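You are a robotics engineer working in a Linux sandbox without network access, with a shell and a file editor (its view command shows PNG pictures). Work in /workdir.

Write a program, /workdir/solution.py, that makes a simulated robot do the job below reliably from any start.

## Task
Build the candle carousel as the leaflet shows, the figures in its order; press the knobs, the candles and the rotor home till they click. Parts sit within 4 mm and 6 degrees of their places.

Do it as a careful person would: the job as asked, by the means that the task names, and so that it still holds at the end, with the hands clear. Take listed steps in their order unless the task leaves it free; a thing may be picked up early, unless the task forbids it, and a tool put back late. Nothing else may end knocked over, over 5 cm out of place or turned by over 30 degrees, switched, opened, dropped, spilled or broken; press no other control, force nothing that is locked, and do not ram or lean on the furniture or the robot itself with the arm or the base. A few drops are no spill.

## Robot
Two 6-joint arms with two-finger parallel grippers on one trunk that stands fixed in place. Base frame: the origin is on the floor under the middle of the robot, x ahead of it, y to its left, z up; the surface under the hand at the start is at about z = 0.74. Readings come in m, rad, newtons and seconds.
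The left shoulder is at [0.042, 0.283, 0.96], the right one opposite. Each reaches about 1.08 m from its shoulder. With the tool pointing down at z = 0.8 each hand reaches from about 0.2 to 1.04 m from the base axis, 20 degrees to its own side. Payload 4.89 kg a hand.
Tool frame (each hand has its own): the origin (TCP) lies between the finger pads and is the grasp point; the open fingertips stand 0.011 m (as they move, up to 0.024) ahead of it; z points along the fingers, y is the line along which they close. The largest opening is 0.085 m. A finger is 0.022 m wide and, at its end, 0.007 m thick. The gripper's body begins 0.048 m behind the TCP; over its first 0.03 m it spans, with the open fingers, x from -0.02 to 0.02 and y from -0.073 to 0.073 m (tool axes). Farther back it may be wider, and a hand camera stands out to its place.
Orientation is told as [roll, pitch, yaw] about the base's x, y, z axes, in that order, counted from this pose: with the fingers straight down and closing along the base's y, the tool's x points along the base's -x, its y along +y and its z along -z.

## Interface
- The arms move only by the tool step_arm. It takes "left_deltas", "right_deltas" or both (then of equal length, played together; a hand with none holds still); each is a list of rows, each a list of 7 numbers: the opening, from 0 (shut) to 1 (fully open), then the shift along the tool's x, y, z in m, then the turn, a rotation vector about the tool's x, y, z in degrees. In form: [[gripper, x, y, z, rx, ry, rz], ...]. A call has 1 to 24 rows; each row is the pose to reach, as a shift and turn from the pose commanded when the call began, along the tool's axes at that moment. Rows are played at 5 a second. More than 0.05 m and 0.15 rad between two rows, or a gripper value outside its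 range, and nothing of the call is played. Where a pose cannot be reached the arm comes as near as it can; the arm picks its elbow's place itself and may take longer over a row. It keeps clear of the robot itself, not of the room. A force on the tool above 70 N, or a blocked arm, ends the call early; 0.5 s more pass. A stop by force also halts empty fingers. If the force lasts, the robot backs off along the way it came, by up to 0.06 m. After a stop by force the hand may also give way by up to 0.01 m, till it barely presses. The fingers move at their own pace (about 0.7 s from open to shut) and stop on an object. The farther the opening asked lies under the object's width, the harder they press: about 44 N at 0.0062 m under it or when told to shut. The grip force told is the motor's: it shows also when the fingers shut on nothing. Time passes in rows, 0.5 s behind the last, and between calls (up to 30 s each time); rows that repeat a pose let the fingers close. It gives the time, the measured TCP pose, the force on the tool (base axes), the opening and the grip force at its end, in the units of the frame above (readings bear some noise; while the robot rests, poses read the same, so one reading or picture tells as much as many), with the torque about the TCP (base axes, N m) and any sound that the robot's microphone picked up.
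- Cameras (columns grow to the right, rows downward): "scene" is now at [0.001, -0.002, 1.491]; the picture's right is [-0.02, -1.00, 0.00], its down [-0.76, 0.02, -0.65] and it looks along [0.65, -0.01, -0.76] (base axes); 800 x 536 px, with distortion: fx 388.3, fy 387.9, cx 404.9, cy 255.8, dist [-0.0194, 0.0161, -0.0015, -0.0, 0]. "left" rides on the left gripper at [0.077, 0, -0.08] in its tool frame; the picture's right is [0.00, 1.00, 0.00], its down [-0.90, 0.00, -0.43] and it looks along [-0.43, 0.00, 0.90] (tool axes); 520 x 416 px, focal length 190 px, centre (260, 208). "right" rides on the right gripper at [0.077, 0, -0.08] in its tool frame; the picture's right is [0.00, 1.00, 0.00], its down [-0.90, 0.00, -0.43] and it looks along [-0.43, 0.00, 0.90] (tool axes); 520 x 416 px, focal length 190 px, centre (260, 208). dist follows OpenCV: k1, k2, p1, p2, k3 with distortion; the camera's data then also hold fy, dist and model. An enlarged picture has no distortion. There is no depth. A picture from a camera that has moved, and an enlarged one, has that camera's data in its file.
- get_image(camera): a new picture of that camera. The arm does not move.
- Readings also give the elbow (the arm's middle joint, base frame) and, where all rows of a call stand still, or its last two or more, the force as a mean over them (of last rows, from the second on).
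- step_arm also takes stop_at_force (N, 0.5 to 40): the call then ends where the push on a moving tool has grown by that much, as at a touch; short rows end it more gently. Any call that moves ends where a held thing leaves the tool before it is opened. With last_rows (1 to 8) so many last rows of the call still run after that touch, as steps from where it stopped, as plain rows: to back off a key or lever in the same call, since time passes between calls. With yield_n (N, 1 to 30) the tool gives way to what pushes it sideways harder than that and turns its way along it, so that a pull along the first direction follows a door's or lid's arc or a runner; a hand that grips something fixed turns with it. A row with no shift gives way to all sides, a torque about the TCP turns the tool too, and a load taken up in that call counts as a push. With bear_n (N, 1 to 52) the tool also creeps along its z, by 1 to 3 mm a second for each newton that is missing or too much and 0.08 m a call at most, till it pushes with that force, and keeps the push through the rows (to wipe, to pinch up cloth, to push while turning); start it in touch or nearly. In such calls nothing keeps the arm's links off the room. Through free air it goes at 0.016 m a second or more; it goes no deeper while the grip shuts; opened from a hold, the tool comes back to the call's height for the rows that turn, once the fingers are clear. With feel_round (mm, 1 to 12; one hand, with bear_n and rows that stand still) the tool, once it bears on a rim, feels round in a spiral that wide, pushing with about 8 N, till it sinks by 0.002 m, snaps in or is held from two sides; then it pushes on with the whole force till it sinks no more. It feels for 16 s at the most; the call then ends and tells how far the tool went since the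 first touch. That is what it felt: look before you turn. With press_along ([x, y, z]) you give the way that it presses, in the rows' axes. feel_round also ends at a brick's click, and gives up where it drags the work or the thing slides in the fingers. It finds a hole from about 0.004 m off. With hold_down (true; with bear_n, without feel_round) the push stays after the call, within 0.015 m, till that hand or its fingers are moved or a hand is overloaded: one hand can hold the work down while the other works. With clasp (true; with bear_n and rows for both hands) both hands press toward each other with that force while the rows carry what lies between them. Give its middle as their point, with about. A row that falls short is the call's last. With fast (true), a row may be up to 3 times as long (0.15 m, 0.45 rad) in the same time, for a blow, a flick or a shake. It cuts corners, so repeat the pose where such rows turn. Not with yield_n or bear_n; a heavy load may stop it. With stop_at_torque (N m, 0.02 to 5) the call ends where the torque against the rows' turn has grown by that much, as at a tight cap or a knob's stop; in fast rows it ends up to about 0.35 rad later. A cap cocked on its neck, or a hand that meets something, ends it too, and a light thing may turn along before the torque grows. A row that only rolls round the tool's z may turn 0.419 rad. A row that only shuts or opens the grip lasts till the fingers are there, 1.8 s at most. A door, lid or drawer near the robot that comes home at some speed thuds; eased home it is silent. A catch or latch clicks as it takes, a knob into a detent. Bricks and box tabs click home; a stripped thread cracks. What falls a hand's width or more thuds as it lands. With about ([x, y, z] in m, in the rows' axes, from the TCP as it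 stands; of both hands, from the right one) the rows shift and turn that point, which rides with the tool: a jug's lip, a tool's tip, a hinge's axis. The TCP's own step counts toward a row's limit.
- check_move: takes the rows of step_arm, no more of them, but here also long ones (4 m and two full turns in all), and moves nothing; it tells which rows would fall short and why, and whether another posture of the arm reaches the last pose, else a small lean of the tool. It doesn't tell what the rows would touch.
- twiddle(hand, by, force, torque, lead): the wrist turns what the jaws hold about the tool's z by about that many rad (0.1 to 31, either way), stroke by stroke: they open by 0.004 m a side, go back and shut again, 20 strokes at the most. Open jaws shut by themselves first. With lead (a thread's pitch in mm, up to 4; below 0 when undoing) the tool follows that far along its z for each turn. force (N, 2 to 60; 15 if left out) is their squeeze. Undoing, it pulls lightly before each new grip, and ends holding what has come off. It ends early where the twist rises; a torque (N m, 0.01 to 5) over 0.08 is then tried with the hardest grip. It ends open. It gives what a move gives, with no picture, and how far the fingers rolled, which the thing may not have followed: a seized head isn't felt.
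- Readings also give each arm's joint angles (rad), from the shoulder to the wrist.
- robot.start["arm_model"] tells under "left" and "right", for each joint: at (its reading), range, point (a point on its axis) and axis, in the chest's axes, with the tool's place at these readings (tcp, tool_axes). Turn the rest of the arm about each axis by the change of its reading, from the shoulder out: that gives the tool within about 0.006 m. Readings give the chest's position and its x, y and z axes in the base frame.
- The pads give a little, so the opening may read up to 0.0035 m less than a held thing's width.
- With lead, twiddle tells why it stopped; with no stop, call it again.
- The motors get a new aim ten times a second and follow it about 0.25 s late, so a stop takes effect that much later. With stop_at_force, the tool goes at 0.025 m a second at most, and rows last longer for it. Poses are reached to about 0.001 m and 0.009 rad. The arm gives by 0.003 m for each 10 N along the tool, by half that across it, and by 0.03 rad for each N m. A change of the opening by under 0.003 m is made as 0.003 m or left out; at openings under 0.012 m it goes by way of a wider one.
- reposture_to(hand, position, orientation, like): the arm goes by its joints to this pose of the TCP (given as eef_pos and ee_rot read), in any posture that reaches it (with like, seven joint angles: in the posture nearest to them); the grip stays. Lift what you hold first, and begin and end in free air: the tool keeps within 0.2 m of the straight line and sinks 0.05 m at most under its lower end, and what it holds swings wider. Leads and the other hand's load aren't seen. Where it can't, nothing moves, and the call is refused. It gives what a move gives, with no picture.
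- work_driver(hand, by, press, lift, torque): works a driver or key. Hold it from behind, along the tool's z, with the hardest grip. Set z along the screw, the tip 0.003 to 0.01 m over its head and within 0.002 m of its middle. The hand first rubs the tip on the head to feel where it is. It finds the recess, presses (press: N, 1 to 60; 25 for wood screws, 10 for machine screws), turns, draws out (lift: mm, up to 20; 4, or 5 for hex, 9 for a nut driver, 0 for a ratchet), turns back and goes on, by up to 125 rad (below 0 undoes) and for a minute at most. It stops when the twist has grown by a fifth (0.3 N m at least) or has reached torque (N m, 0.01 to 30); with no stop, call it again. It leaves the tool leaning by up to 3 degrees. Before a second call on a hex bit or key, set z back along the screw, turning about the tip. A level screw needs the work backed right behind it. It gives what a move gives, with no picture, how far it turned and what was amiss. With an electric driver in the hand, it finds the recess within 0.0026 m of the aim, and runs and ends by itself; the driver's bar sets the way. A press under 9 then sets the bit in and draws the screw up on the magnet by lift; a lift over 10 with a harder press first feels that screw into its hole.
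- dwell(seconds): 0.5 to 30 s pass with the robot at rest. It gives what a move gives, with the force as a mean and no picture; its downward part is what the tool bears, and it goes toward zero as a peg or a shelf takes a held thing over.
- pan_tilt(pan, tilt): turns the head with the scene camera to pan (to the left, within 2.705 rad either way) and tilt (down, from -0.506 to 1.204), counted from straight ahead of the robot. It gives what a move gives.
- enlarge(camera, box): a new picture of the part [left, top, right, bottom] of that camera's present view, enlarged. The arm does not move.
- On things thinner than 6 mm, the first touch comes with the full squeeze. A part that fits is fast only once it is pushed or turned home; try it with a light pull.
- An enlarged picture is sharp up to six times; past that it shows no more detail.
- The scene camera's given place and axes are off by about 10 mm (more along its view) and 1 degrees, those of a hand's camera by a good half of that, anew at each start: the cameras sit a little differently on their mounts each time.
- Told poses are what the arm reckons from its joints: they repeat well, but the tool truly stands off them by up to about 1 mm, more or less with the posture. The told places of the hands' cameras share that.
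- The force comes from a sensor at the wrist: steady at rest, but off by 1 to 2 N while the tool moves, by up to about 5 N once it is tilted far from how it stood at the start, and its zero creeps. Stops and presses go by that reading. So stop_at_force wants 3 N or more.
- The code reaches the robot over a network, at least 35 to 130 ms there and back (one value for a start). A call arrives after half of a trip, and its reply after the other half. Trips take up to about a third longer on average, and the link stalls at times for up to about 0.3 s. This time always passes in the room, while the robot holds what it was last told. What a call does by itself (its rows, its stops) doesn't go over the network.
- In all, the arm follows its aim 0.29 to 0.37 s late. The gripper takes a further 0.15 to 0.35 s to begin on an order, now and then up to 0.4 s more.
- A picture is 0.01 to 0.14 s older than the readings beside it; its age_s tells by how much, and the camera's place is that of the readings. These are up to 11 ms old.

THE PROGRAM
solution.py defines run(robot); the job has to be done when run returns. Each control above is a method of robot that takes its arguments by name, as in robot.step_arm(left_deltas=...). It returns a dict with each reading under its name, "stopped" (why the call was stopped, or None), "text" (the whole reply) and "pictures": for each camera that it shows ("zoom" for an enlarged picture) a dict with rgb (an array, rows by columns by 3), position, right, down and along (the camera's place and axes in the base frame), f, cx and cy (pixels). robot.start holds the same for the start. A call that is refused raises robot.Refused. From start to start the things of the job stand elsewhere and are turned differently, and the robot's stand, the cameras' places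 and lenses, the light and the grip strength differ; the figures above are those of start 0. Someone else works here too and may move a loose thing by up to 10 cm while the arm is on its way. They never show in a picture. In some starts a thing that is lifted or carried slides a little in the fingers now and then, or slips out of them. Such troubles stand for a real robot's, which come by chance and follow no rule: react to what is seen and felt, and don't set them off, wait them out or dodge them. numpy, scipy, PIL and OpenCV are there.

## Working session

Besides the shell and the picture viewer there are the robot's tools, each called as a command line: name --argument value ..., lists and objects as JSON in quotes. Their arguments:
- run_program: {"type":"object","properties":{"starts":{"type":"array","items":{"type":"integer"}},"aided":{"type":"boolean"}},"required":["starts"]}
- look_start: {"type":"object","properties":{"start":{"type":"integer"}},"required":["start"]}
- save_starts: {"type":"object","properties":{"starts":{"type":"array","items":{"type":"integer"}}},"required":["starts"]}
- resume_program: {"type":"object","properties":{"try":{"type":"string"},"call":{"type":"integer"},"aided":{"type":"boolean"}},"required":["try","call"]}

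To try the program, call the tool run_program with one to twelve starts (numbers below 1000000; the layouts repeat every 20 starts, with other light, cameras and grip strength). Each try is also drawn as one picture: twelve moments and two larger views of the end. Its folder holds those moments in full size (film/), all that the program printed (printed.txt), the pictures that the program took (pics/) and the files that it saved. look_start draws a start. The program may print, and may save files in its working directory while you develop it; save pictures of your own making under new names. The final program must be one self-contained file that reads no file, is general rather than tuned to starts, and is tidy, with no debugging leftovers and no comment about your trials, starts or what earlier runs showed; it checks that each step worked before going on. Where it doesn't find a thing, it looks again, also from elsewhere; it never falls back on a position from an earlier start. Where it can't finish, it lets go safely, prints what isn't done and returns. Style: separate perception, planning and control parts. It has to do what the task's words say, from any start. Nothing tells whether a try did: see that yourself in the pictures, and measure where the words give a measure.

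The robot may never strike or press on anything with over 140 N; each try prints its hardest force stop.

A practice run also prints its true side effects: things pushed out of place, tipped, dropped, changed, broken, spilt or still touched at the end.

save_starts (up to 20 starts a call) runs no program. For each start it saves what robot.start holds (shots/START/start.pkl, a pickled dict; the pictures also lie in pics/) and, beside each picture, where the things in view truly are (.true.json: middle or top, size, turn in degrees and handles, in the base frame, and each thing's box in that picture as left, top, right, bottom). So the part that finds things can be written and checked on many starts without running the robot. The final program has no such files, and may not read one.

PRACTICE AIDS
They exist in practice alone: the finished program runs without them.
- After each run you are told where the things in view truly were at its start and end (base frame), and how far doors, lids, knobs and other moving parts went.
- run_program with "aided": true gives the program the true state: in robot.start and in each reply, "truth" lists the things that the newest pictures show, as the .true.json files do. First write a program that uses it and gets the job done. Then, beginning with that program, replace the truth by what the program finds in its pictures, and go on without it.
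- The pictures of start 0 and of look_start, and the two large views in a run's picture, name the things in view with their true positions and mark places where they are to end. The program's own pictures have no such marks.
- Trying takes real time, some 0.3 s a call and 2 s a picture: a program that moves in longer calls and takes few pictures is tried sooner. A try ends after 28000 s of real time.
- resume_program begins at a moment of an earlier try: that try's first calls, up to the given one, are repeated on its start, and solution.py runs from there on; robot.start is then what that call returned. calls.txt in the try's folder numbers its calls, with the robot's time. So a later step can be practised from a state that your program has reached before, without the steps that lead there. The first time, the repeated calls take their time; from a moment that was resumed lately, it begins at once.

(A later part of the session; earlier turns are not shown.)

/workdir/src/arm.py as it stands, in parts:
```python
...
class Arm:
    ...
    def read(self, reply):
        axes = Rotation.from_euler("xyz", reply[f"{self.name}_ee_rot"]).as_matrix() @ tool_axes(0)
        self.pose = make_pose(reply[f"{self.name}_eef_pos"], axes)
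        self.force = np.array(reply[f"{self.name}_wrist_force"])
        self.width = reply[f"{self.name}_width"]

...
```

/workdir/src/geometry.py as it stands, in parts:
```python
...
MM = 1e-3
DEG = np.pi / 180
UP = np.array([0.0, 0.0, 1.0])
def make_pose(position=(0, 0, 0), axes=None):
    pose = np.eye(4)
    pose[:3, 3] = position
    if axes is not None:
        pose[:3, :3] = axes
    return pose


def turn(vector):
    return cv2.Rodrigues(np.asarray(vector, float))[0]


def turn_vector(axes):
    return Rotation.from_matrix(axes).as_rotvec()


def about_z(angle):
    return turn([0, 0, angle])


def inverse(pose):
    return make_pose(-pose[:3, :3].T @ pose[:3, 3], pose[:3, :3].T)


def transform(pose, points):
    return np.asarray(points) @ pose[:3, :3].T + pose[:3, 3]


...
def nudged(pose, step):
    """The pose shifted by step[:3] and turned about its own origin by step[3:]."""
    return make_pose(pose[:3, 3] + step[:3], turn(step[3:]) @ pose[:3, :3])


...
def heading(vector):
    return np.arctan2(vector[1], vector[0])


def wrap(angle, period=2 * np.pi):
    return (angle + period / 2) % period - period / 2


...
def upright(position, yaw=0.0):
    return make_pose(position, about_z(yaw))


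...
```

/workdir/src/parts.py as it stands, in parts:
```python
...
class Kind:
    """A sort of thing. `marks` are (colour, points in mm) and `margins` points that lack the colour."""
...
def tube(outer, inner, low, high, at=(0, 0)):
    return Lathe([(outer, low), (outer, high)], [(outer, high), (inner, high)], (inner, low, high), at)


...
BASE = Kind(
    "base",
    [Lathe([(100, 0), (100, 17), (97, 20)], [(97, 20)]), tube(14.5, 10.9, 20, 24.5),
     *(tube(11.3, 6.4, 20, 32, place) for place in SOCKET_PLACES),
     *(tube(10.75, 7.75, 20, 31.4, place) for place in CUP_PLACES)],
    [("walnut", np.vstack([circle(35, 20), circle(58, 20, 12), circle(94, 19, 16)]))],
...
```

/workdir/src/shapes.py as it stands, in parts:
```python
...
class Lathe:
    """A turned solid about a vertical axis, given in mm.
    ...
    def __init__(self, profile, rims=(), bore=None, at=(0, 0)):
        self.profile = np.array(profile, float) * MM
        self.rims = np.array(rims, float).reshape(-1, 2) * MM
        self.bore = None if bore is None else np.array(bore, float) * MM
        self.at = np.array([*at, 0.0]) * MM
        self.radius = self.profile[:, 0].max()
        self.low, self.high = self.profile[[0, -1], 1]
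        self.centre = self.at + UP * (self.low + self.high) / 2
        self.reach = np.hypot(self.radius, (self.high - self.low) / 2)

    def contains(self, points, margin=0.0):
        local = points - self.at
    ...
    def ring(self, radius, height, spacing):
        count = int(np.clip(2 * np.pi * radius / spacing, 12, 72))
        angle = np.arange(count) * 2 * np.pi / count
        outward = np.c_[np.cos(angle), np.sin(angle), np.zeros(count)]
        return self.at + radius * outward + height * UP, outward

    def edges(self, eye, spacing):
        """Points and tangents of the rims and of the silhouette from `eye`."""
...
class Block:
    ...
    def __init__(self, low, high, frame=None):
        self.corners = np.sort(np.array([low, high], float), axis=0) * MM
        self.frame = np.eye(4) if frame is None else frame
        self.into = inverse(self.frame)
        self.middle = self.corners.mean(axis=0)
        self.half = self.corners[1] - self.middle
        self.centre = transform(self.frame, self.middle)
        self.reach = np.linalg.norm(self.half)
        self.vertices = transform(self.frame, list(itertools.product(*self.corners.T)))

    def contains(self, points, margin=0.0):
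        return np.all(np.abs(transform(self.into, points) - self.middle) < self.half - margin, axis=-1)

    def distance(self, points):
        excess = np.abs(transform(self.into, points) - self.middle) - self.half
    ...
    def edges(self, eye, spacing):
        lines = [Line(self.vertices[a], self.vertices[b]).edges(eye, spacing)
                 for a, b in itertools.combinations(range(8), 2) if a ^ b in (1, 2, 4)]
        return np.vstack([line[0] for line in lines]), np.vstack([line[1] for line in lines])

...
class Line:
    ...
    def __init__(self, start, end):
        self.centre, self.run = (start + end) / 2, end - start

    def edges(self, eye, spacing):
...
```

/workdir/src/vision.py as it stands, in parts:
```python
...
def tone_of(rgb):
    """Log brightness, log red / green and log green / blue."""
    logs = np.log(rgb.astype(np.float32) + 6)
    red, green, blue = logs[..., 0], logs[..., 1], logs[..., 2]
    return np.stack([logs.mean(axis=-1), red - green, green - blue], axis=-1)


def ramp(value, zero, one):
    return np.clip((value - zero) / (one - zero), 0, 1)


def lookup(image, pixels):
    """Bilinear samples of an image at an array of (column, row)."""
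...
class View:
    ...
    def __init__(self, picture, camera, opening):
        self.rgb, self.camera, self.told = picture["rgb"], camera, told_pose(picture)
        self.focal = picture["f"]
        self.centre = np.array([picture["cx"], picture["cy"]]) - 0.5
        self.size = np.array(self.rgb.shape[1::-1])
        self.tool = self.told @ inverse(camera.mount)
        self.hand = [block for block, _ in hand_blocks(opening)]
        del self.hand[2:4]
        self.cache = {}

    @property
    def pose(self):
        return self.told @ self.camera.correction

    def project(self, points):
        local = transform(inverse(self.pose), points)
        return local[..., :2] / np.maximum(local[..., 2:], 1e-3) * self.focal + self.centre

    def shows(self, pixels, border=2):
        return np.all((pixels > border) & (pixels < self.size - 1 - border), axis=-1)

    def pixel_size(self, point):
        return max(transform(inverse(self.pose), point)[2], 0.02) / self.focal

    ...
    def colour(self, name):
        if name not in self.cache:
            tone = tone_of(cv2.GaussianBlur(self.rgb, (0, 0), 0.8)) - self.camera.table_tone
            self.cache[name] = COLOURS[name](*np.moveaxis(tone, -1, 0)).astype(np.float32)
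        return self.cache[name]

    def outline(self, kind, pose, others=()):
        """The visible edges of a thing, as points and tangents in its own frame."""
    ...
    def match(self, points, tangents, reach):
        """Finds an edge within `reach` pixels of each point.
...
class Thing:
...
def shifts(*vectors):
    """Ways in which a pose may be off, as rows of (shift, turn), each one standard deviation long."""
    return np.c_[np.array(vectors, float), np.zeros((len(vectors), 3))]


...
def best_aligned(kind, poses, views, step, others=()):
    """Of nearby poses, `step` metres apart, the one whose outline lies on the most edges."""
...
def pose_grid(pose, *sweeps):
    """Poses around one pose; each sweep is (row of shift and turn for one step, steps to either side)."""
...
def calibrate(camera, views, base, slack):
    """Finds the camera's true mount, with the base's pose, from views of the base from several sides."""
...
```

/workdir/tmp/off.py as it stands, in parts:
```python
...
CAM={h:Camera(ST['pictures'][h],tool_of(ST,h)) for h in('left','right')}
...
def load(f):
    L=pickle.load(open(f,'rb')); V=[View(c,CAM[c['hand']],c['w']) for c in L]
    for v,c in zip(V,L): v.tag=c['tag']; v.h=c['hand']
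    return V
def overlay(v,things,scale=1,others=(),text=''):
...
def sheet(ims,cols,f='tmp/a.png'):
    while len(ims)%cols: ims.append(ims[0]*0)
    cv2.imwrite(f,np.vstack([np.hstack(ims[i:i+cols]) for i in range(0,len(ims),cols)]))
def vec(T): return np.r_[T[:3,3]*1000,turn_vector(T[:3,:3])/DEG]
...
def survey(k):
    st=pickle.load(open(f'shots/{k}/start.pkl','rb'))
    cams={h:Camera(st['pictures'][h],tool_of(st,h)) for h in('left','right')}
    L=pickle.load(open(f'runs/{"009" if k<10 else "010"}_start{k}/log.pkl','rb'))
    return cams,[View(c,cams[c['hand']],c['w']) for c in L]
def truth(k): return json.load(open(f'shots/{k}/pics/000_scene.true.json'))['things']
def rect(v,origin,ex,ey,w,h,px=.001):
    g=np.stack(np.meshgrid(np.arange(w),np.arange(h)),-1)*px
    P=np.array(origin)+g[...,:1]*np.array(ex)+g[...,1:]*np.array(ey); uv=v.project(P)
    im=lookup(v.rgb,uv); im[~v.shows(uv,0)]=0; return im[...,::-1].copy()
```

View /workdir/tmp/a.png

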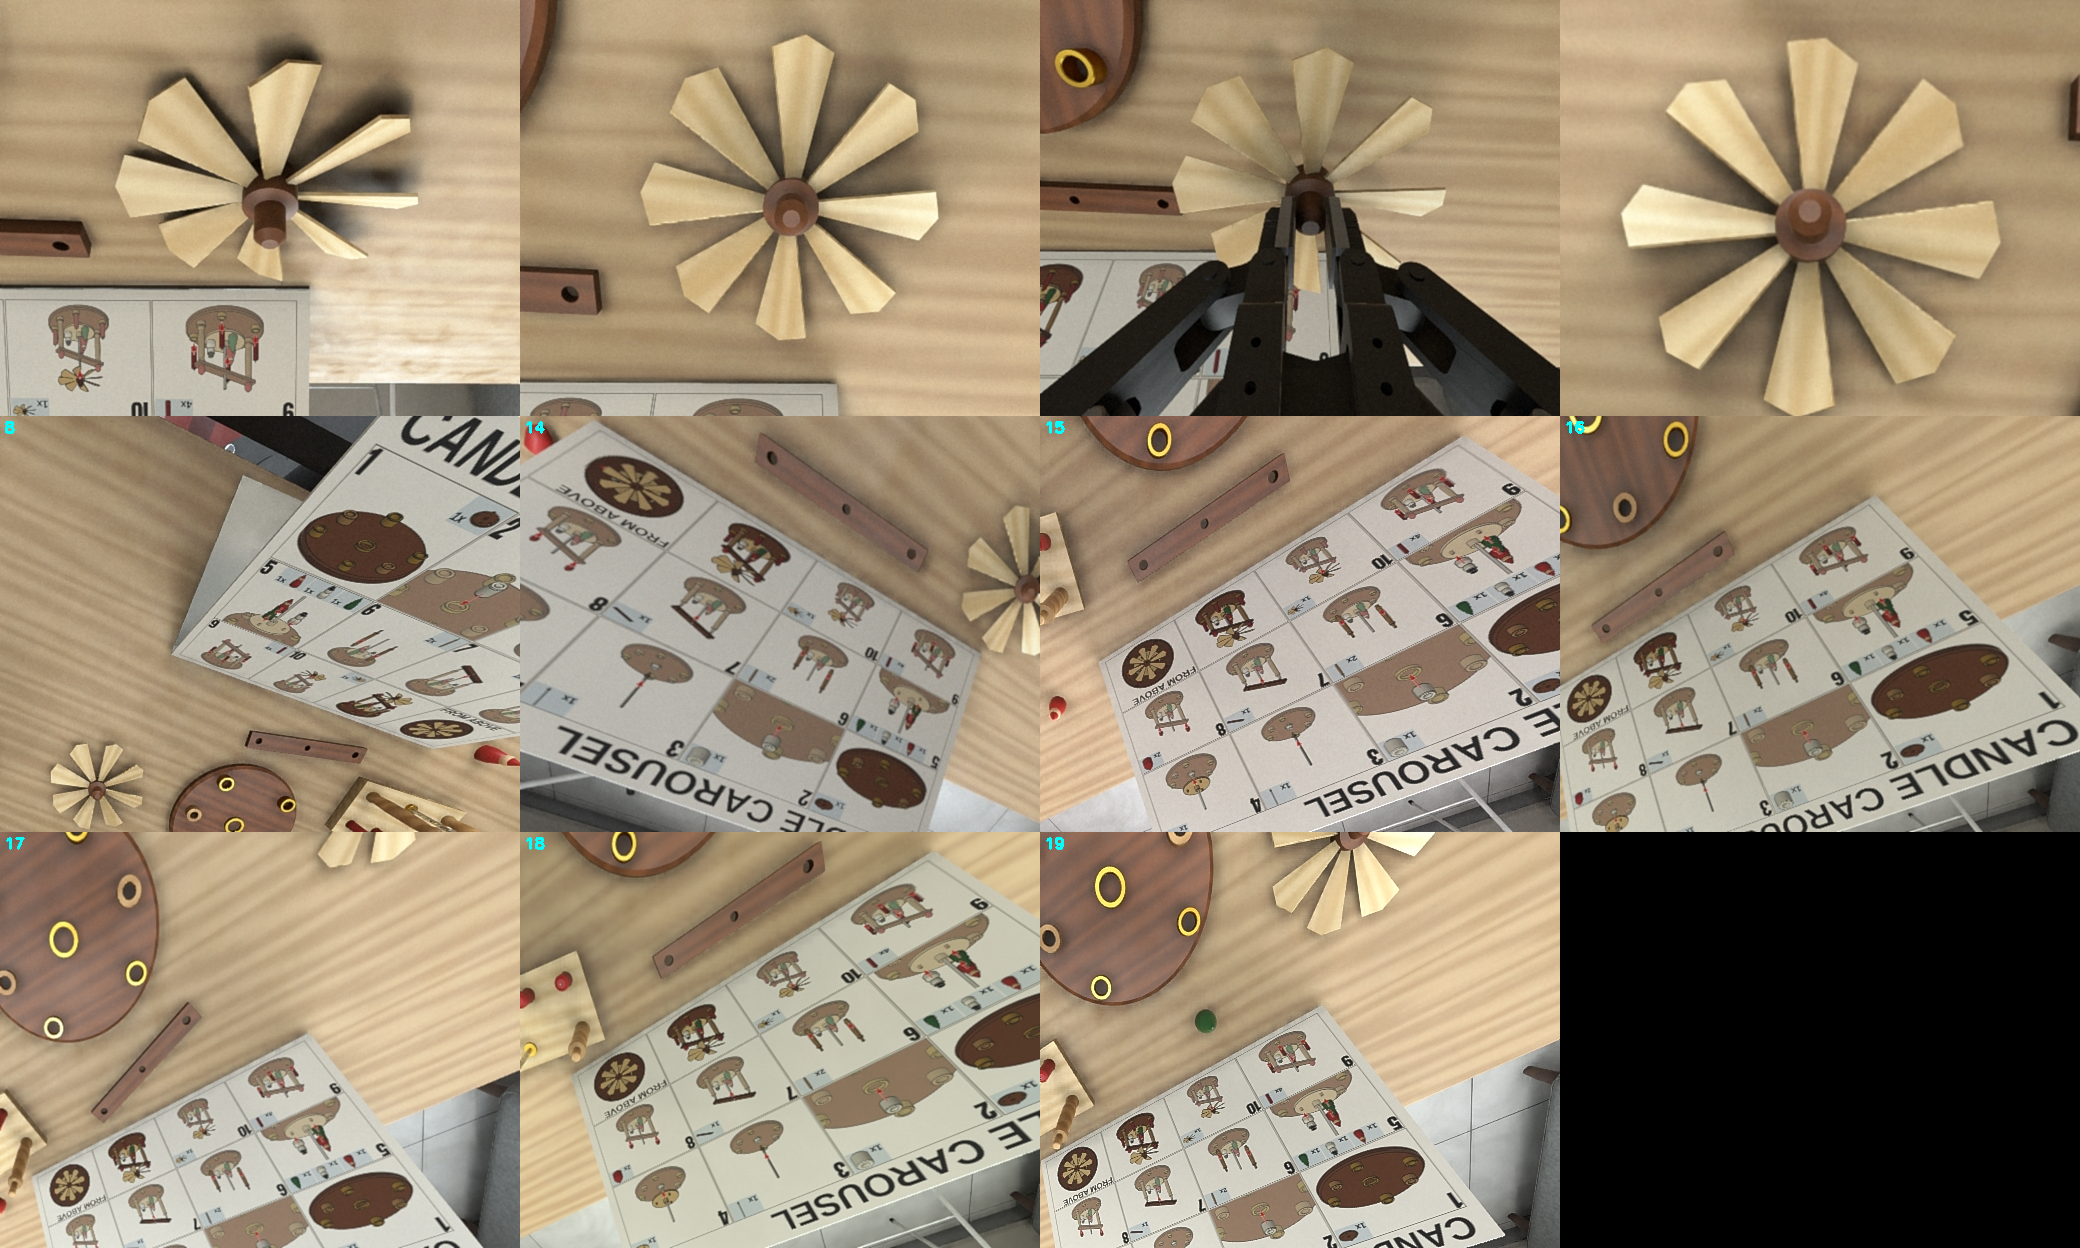

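```bash
cd /workdir
python - <<'EOF'
import re
p='src/vision.py'; t=open(p).read()
t=t.replace('''        self.cache = {}

    @property
    def pose(self):''','''        self.cache = {}
        self.masked = np.zeros(self.rgb.shape[:2], np.uint8)
        self.mask(self.hand, self.tool)

    @property
    def pose(self):''')
t=t.replace('''    def pixel_size(self, point):''','''    def mask(self, solids, frame):
        """Takes the pixels that these solids cover out of the search for other things."""
        for solid in solids:
            points = transform(frame, solid.shell)
            points = points[transform(inverse(self.pose), points)[:, 2] > 0.01]
            if len(points) > 2:
                hull = cv2.convexHull(np.round(self.project(points)).astype(np.int32))
                cv2.fillConvexPoly(self.masked, hull, 1)
                cv2.polylines(self.masked, [hull], True, 1, 3)

    def pixel_size(self, point):''')
open(p,'w').write(t)
p='src/shapes.py'; t=open(p).read()
t=t.replace('''        self.reach = np.hypot(self.radius, (self.high - self.low) / 2)
''','''        self.reach = np.hypot(self.radius, (self.high - self.low) / 2)
        self.shell = np.vstack([self.ring(radius, height, 6 * MM)[0] for radius, height in self.profile])
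''')
t=t.replace('''        self.vertices = transform(self.frame, list(itertools.product(*self.corners.T)))
''','''        self.vertices = transform(self.frame, list(itertools.product(*self.corners.T)))

    @property
    def shell(self):
        return self.edges(None, 0.02)[0] if self.reach > 0.05 else self.vertices
''')
t=t.replace('''        self.centre, self.run = (start + end) / 2, end - start
''','''        self.centre, self.run, self.shell = (start + end) / 2, end - start, np.array([start, end])
''')
open(p,'w').write(t)
EOF
cat > src/search.py <<'EOF'
from vision import *
# ======================================================================================
# Perception, part 2: searching the table for things.
# ======================================================================================

TABLE_HEIGHT = 0.74
WORK_AREA = np.array([(0.2, -0.75), (1.15, 0.75)])


def table_grid(area, spacing, height):
    xs, ys = (np.arange(low, high, spacing) for low, high in area.T)
    return np.stack(np.meshgrid(xs, ys, [height], indexing="ij"), axis=-1)[:, :, 0]


def table_tone(views):
    """The commonest tone in the middle of the table."""
    grid = table_grid(np.array([(0.35, -0.45), (0.85, 0.45)]), 0.01, TABLE_HEIGHT)
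    pixels = [view.project(grid) for view in views]
    tones = np.vstack([tone_of(lookup(view.rgb, at[view.shows(at)])) for view, at in zip(views, pixels)])
    tone = np.median(tones, axis=0)
    for _ in range(6):
        tone = np.median(tones[np.all(np.abs(tones - tone) < (0.4, 0.08, 0.1), axis=1)], axis=0)
    return tone


def colour_sums(name, points, views):
    """How much of a colour the views see at each point, and how many of them see the point."""
    total, count = np.zeros((2, *points.shape[:-1]), np.float32)
    for view in views:
        pixels = view.project(points)
        seen = view.shows(pixels)
        seen[seen] = lookup(view.masked, pixels[seen]) == 0
        total[seen] += lookup(view.colour(name), pixels[seen])
        count += seen
    return total, count


def colour_scores(kind, poses, views):
    """How well the colours fit a thing of this kind at each pose: 1 at best, 0 on the bare table."""
    def share(name, points):
        world = (points * MM) @ poses[:, :3, :3].transpose(0, 2, 1) + poses[:, None, :3, 3]
        total, count = colour_sums(name, world, views)
        return total / (count + 0.06 * np.sqrt(len(views))), count > 0

    marks = np.mean([share(*mark)[0].mean(axis=1) for mark in kind.marks], axis=0)
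    spill, seen = share(*kind.margins)
    return marks - spill.sum(axis=1) / np.maximum(seen.sum(axis=1), 1)


def resting_poses(kind, lying, spacing):
    """The ways in which a thing can rest with its middle over the origin."""
    if lying:
        count = int(np.clip(np.pi * kind.height / spacing, 16, 72))
        axes = [about_z(yaw) @ turn([0, np.pi / 2, 0]) for yaw in np.arange(count) * 2 * np.pi / count]
        return np.array([make_pose(UP * kind.radius - each @ kind.middle, each) for each in axes])
    period = 2 * np.pi / max(kind.symmetry, 1)
    count = int(period * kind.radius / spacing / 1.5) if kind.symmetry in (1, 2) and kind is not BASE else 1
    return np.array([upright((0, 0, 0), yaw) for yaw in np.arange(count) * period / count])


def candidates(kind, lying, views, floor, area=WORK_AREA, limit=6):
    """The places where the colours look most like a thing of this kind, as (score, pose), best first."""
    spacing = np.clip(kind.radius / 9, 3 * MM, 16 * MM)
    rests = resting_poses(kind, lying, spacing)
    name, points = kind.marks[0]
    points = transform(rests[0], points * MM)
    core = points[np.hypot(*points[:, :2].T).argmin()]
    grid = table_grid(area, spacing, floor)
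    total, count = colour_sums(name, grid + UP * core[2], views)
    coloured = total / (count + 0.1)
    if name == "pale":
        coloured -= ndimage.uniform_filter(coloured, int(4 * kind.radius / spacing)) - 0.2
    coloured = ndimage.maximum_filter(coloured, 2 * int(np.hypot(*core[:2]) / spacing / 1.5) + 1)
    spots = grid[coloured > 0.35]
    if not len(spots):
        return []
    poses = np.tile(rests, (len(spots), 1, 1, 1))
    poses[:, :, :3, 3] += spots[:, None]
    poses = poses.reshape(-1, 4, 4)
    scores = np.concatenate([colour_scores(kind, chunk, views) for chunk in np.array_split(poses, len(poses) // 4000 + 1)])
    middles, found = poses[:, :3, :3] @ kind.middle + poses[:, :3, 3], []
    while len(found) < limit and scores.max() > 0.1:
        best = scores.argmax()
        found.append((scores[best], poses[best]))
        scores[np.linalg.norm(middles - middles[best], axis=1) < max(kind.radius, 15 * MM)] = 0
    return found
EOF
cat > tmp/t5.py <<'EOF'
exec(open('tmp/off.py').read())
from search import *
for k in range(20):
    t=time.time()
    cams,V=survey(k)
    for c in cams.values(): c.table_tone=table_tone([v for v in V if v.camera is c])
    C=candidates(BASE,False,V,.74,limit=3); t1=time.time()-t
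    tr=truth(k)[0]
    out=[]
    for h,c in cams.items():
        vs=[v for v in V if v.camera is c]
        p=best_aligned(BASE,pose_grid(C[0][1],(shifts([.004,0,0])[0],5),(shifts([0,.004,0])[0],5),(np.r_[0,0,0,0,0,3*DEG],30)),vs,.004)
        b=calibrate(c,vs,Thing(BASE,p),10*MM); b=calibrate(c,vs,b,4*MM)
        out.append((np.round(vec(b.pose)[:3]-np.r_[tr['centre'][:2],.74]*1000,1),round(wrap(heading(b.pose[:3,0])/DEG-tr['yaw'],180),1),round(b.quality,2),np.round(vec(c.correction),1)))
    print(k,[round(float(s),2) for s,_ in C],np.round((C[0][1][:2,3]-tr['centre'][:2])*1000),round(t1,1),round(time.time()-t,1),*out[0],'|',*out[1])
EOF
python tmp/t5.py
```

```text
0 [0.7, 0.18, 0.16] [-6.  2.] 0.3 5.1 [ 0.7  0.1 -7.3] 0.5 0.94 [-5.6 -3.3 -6.1 -0.7  0.1 -0.3] | [ 1.2  2.3 -5.2] 0.4 0.95 [  0.9   1.6 -11.5   0.1  -1.1   0.1]
1 [0.74, 0.16, 0.15] [-1. -1.] 0.3 3.7 [ 0.4 -1.6 -0.5] 0.4 0.96 [-0.8  1.8 -5.4  0.1  0.1 -0.1] | [-3.  -2.4 -0.2] 0.8 0.86 [-3.7 -0.5 -3.7  0.6  0.8 -0.4]
2 [0.75, 0.18, 0.15] [ 3. -9.] 0.3 4.5 [ 2.8 -1.6 -5.4] -0.5 0.96 [-4.4  2.6  4.6 -0.6  0.   0.5] | [ 0.  -0.7 -3.1] -0.5 0.93 [ 1.7 -5.7 -3.5  0.  -0.2  0. ]
3 [0.77, 0.22, 0.17] [-7.  5.] 0.3 4.5 [-0.3  0.7 -4.7] 0.2 0.95 [-1.5 -1.6  6.6  0.1 -0.1  0.3] | [ 0.5 -2.7  3.5] -79.3 0.56 [ 2.2  2.7 -0.8  0.5  0.1 -0.1]
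4 [0.76, 0.26, 0.21] [ 1. -6.] 0.3 4.7 [ 0.5  0.6 -6.3] -79.6 0.59 [ 5.8  1.3  7.7  0.6 -0.2  0.2] | [ 1.6  0.7 -5.5] 80.4 0.66 [ 5.7 -2.6  9.   0.5  0.  -0.4]
5 [0.74, 0.22, 0.18] [ 0. -6.] 0.3 5.2 [ 0.1 -0.4 -4.6] 80.5 0.68 [-1.6 -3.3  0.8  0.6  0.5 -0.3] | [ 1.1  0.4 -6.9] -79.8 0.64 [ 7.2 -3.8 -1.5 -0.1  0.1  0.6]
6 [0.69, 0.29, 0.15] [ 5. -9.] 0.3 3.7 [-0.3 -1.8  0.6] -0.0 0.96 [ 0.7 -0.6  7.  -0.2 -0.1  0.1] | [ 0.2  1.  -6. ] -0.0 0.93 [-2.1 -9.5  4.3 -0.1  0.2 -0.1]
7 [0.7, 0.29, 0.14] [-7.  3.] 0.3 4.0 [-0.1 -1.5 -0.9] 0.1 0.95 [ 3.7  1.9 -8.7 -0.5 -0.6 -0.1] | [ 0.6  1.4 -0.8] 0.0 0.96 [3.9 8.7 2.5 0.3 0.2 0.1]
8 [0.74, 0.22, 0.14] [ 4. -2.] 0.3 4.6 [ 0.3 -2.2  5.8] -80.4 0.66 [-0.7  2.5 -1.   0.   0.2  0.2] | [ 0.4  1.2 -5.6] -0.0 0.95 [ 4.3 -4.8 -4.8 -0.1 -1.   0.1]
9 [0.77, 0.27, 0.18] [-2. -8.] 0.3 5.3 [-0.4 -0.8 -6.5] -80.0 0.68 [-5.7 -0.3 -1.  -0.1  0.7  0.5] | [-0.3  0.8 -3.9] -79.9 0.59 [11.8 -1.8 -4.4 -0.  -0.3 -0.1]
10 [0.8, 0.26, 0.22] [-1. -0.] 0.3 5.4 [-0.1  0.2 -5.1] -79.6 0.68 [-5.8  5.9 -8.8  0.1  1.1  0.6] | [ 1.6  1.  -4.8] 80.1 0.64 [ 1.8  2.8  6.  -0.1 -0.1 -0.4]
11 [0.72, 0.3, 0.22] [-4. -2.] 0.3 5.0 [ 1.2 -2.2 -7.6] -0.2 0.93 [-1.7 -4.7 -3.9 -0.5 -0.   0.1] | [-1.3 -0.2 -3.1] -0.3 0.93 [ 4.6  0.2 -6.6  0.2 -0.3 -1.1]
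12 [0.75, 0.22, 0.12] [-2. 10.] 0.3 4.7 [ 0.6 -0.9 -5.9] -79.9 0.7 [-2.7  6.5  1.2  0.4 -0.3  0.3] | [ 1.2  0.8 -5.4] 0.0 0.94 [-5.8  2.8  6.2 -0.   0.1  0.1]
13 [0.73, 0.16, 0.14] [-7.  7.] 0.3 4.8 [-4.1 -1.4  0.1] 79.2 0.55 [-20.7   6.2 -10.5  -0.4   1.7   0.8] | [ 1.3  1.3 -3.6] 79.7 0.65 [ 2.4 -1.7 11.4  0.6 -0.4 -0. ]
14 [0.85, 0.2, 0.18] [ 1. -3.] 0.3 4.4 [ 1.1 -0.6 -2.6] -0.1 0.92 [-3.2 -2.9  6.4 -0.2  0.2  0.4] | [-0.4 -1.6 -3.8] -0.3 0.94 [-0.7 -5.3  4.6 -0.1 -0.1  0.2]
15 [0.78, 0.19, 0.16] [-4.  0.] 0.3 4.9 [ 0.9 -1.8  1.7] 82.6 0.54 [ 5.9 -9.3  7.6 -0.7 -0.7 -0.3] | [-1.7  1.8 -4.1] 82.1 0.6 [ 5.6  1.8  1.5 -0.  -0.4  0.1]
16 [0.72, 0.24, 0.2] [ 4. -1.] 0.3 5.1 [ 0.9 -0.5 -6.1] 0.5 0.97 [ 2.8 -1.4 -6.   0.7  0.2  0.3] | [-0.6  0.8 -5.2] 0.3 0.94 [10.2 -6.4 10.9 -0.4 -0.5 -0.5]
17 [0.74, 0.19, 0.17] [ 1. -5.] 0.3 4.7 [ 0.1 -0.6 -7.5] -80.0 0.7 [ 1.1 -0.1  0.9  0.3  0.3  0.2] | [ 0.2  1.  -2.8] 79.9 0.63 [ 3.5 -1.7 -5.3  0.6 -0.1  0. ]
18 [0.74, 0.19, 0.17] [-4. -2.] 0.3 4.7 [ 1.3 -0.4 -6.1] -0.2 0.95 [-6.7 -1.8  1.6 -0.4  0.   0.3] | [-0.7  3.2 -8.1] 79.9 0.62 [10.  -1.8 -1.8 -0.1 -0.6 -0.2]
19 [0.73, 0.24, 0.14] [-1.  2.] 0.3 5.1 [ 2.7 -0.8 -6.8] 80.6 0.62 [-6.1  4.8  4.4  0.2  0.5  0. ] | [ 2.8 -0.9 -6.8] 80.4 0.68 [ 6.2 -4.   0.6  0.6 -0.5 -0.1]
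```

```bash
cd /workdir; cat > tmp/t6.py <<'EOF'
exec(open('tmp/off.py').read())
V6=load('runs/006_start0/log.pkl'); V8=load('runs/008_start0/log.pkl')
print([(i,v.tag) for i,v in enumerate(V6)])
b=calibrate(CAM['right'],[v for v in V6 if v.tag in('base','ring')]+[v for v in V8 if v.tag=='tile' and v.h=='right'],Thing(BASE,upright([.595,.048,.74],0)),2*MM)
print(vec(b.pose),vec(CAM['right'].correction))
B=[v for v in V6 if v.tag=='base']
B.sort(key=lambda v:v.pose[2,3])
sheet([overlay(B[0],[b],2),overlay(B[-1],[b],2)],2)
EOF
python tmp/t6.py
```

```text
[(0, 'base'), (1, 'ring'), (2, 'base'), (3, 'ring'), (4, 'base'), (5, 'ring'), (6, 'base'), (7, 'ring'), (8, 'base'), (9, 'ring'), (10, 'base'), (11, 'ring'), (12, 'base'), (13, 'ring'), (14, 'base'), (15, 'ring'), (16, 'base'), (17, 'ring'), (18, 'pads'), (19, 'pads'), (20, 'pads'), (21, 'pads'), (22, 'pads'), (23, 'pads'), (24, 'pads'), (25, 'pads')]
[595.65  49.01 739.38  -0.12   0.14   0.46] [ -0.94   3.88 -14.55   0.09  -1.02   0.16]
```

View /workdir/tmp/a.png

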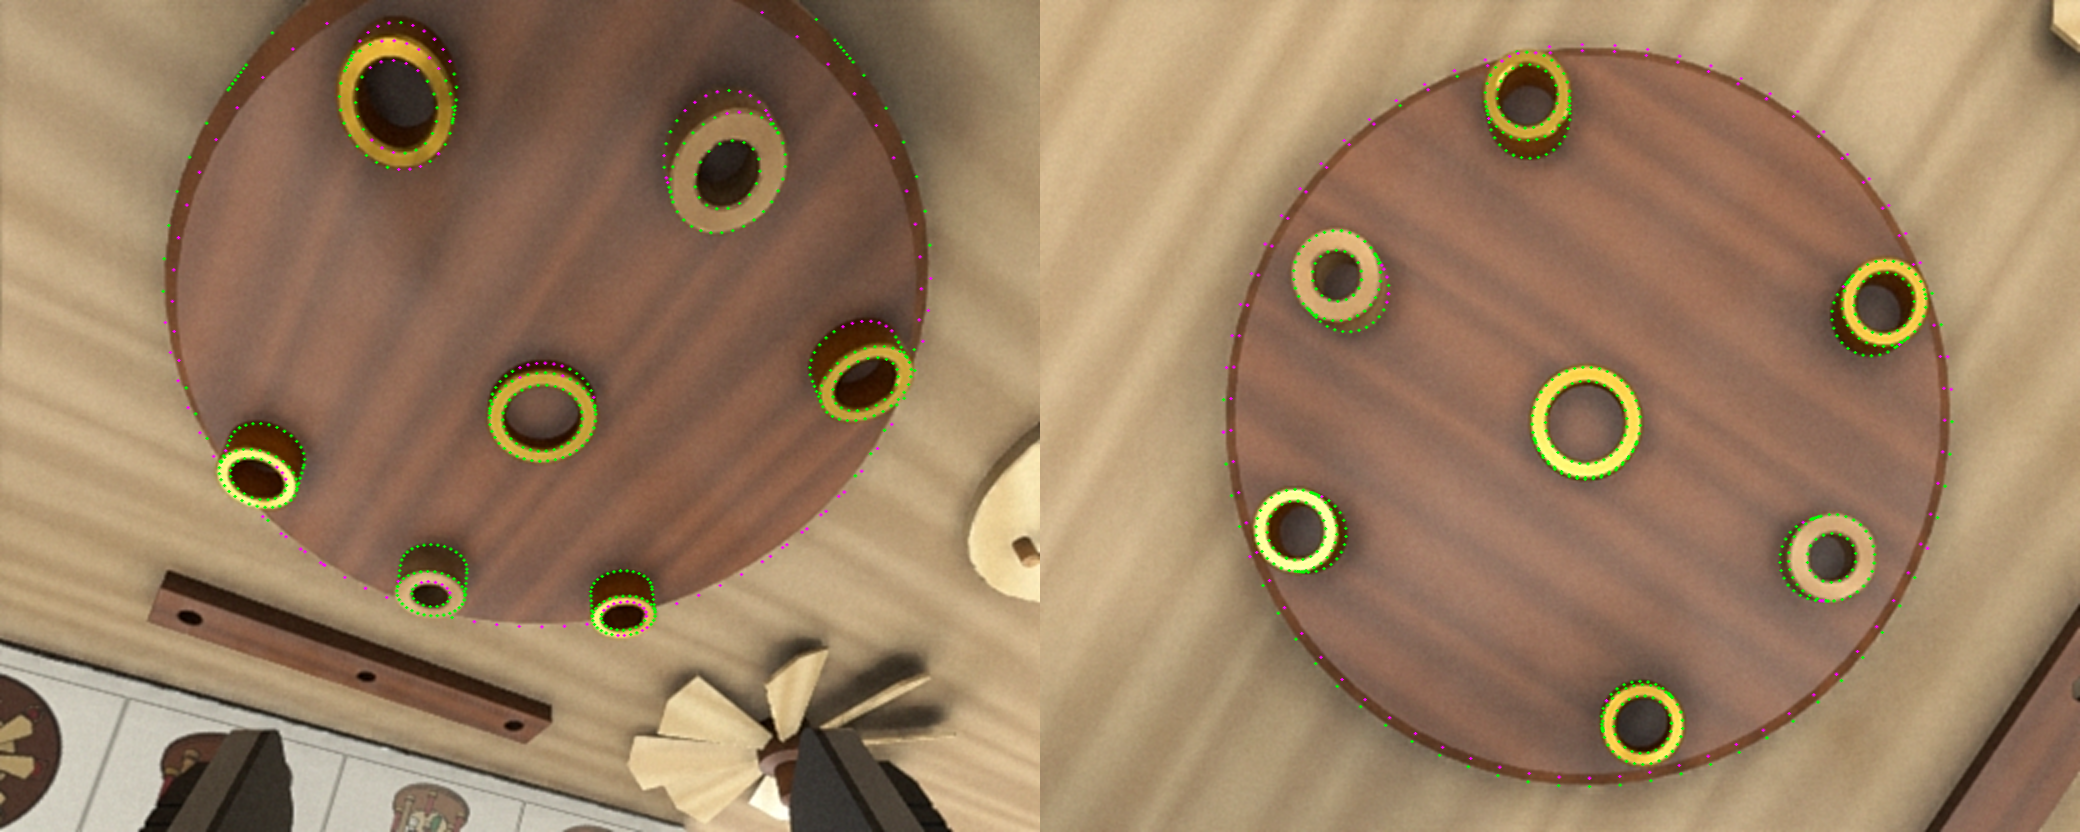

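```bash
cd /workdir; cat > tmp/tune.py <<'EOF'
from scipy.spatial import cKDTree
def tune(build,p0,groups,sig=1.0,rounds=8,cal=False,posefree=None,reach0=5):
    """groups: list of [views, pose]; build(p)->solids"""
    names=list(p0); p=np.array([p0[n] for n in names],float); n=len(p)
    mk=lambda p:Kind('x',build(dict(zip(names,p))),[])
    per=12 if cal else 6
    pf=np.array([.005,.005,.0007,.003,.003,.05] if posefree is None else posefree)
    first=[g[1].copy() for g in groups]
    for r in range(rounds):
        K=mk(p); Ks=[mk(p+.04*np.eye(n)[i]) for i in range(n)]
        N=n+per*len(groups); A=np.zeros((N,N)); b=np.zeros(N); hit=tot=0; sq=[]
        A[:n,:n]=np.eye(n)/sig**2; b[:n]=-(p-np.array(list(p0.values())))/sig**2
        for gi,g in enumerate(groups):
            o=n+per*gi; pose=g[1]
            A[o:o+6,o:o+6]+=np.diag(1/pf**2); b[o:o+6]-=np.r_[pose[:3,3]-first[gi][:3,3],turn_vector(pose[:3,:3]@first[gi][:3,:3].T)]/pf**2
            if cal: A[o+6:o+12,o+6:o+12]+=np.eye(6)/.01**2
            for v in g[0]:
                oth=g[2] if len(g)>2 else ()
                P,T=v.outline(K,pose,oth)
                if len(P)<10: continue
                W=transform(pose,P); reach=max(2,reach0*(1-r/(rounds-2)))
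                m,gap,c=v.match(W,T@pose[:3,:3].T,reach)
                J=np.zeros((len(P),N)); eye=transform(inverse(pose),v.pose[:3,3]); sp=max(4*v.pixel_size(transform(pose,K.middle)),.6*MM)
                for i in range(n):
                    Q=np.vstack([s.edges(eye,sp)[0] for s in Ks[i].solids]); d,ix=cKDTree(Q).query(P)
                    D=(Q[ix]-P)*(d<.12*MM)[:,None]; J[:,i]=np.sum(m*(D@pose[:3,:3].T),1)/.04
                rows=np.c_[m,np.cross(W-pose[:3,3],m)]; J[:,o:o+6]=rows
                if cal:
                    ax,lev=v.pose[:3,:3],pose[:3,3]-v.pose[:3,3]
                    J[:,o+6:o+12]=-np.c_[rows[:,:3]@ax,(rows[:,3:]+np.cross(lev,rows[:,:3]))@ax]
                w=c/(1+(gap/(.4*reach))**2)
                A+=J.T*w@J; b+=J.T@(w*gap); hit+=np.sum(c*ramp(abs(gap),1.8,1)); tot+=len(P)
        s=np.linalg.solve(A,b); p=p+s[:n]
        for gi,g in enumerate(groups):
            o=n+per*gi; g[1]=nudged(g[1],s[o:o+6])
            if cal: c=g[0][0].camera; c.correction=c.correction@nudged(np.eye(4),s[o+6:o+12])
    sd=np.sqrt(np.diag(np.linalg.inv(A)))[:n]
    print('quality %.2f'%(hit/tot),' '.join('%s=%.2f(%.2f)'%x for x in zip(names,p,sd)))
    return mk(p)
EOF
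cat > tmp/t7.py <<'EOF'
exec(open('tmp/off.py').read()); exec(open('tmp/tune.py').read())
V6=load('runs/006_start0/log.pkl'); V=load('runs/007_start0/log.pkl'); V8=load('runs/008_start0/log.pkl')
G=[]
for h,vs in(('right',V6),('left',V)):
    vs=[v for v in vs if v.tag in('base','ring')]+[v for v in V8 if v.tag=='tile' and v.h==h]
    b=calibrate(CAM[h],vs,Thing(BASE,upright([.595,.048,.74],0)),2*MM); b.pose[2,3]=.74; G.append([vs,b.pose])
def build(p):
    return [Lathe([(p['R'],0),(p['R'],p['zc']),(p['rc'],p['top'])],[(p['rc'],p['top'])]),tube(p['ro'],p['ri'],p['top'],p['rt']),
      *(tube(p['so'],p['si'],p['top'],32,(s*p['sx'],0)) for s in(1,-1)),
      *(tube(p['co'],p['ci'],p['top'],p['ct'],(a*p['cx'],b*p['cy'])) for a in(1,-1) for b in(1,-1))]
K=tune(build,dict(R=100,zc=15,rc=97,top=18,ro=14.5,ri=10.9,rt=24.5,so=11.3,si=6.4,sx=74,co=10.75,ci=7.75,ct=31.4,cx=52.7,cy=62.8),G,cal=True,rounds=10)
for g in G: print(vec(g[1]),vec(g[0][0].camera.correction))
EOF
time python tmp/t7.py
```

```text
quality 0.95 R=99.72(0.04) zc=14.92(0.11) rc=95.99(0.03) top=18.61(0.06) ro=14.44(0.01) ri=10.94(0.01) rt=24.64(0.06) so=11.30(0.01) si=6.27(0.02) sx=73.94(0.02) co=10.77(0.01) ci=7.63(0.02) ct=31.31(0.06) cx=52.67(0.02) cy=62.81(0.02)
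[595.7   49.06 739.45   0.03   0.03   0.49] [ -1.06   4.   -13.96   0.14  -0.99   0.15]
[595.25  48.31 739.01   0.    -0.03   0.39] [-2.48 -0.58 -9.23 -0.57 -0.26 -0.43]
real	0m17.617s
user	0m17.427s
sys	0m0.188s
```

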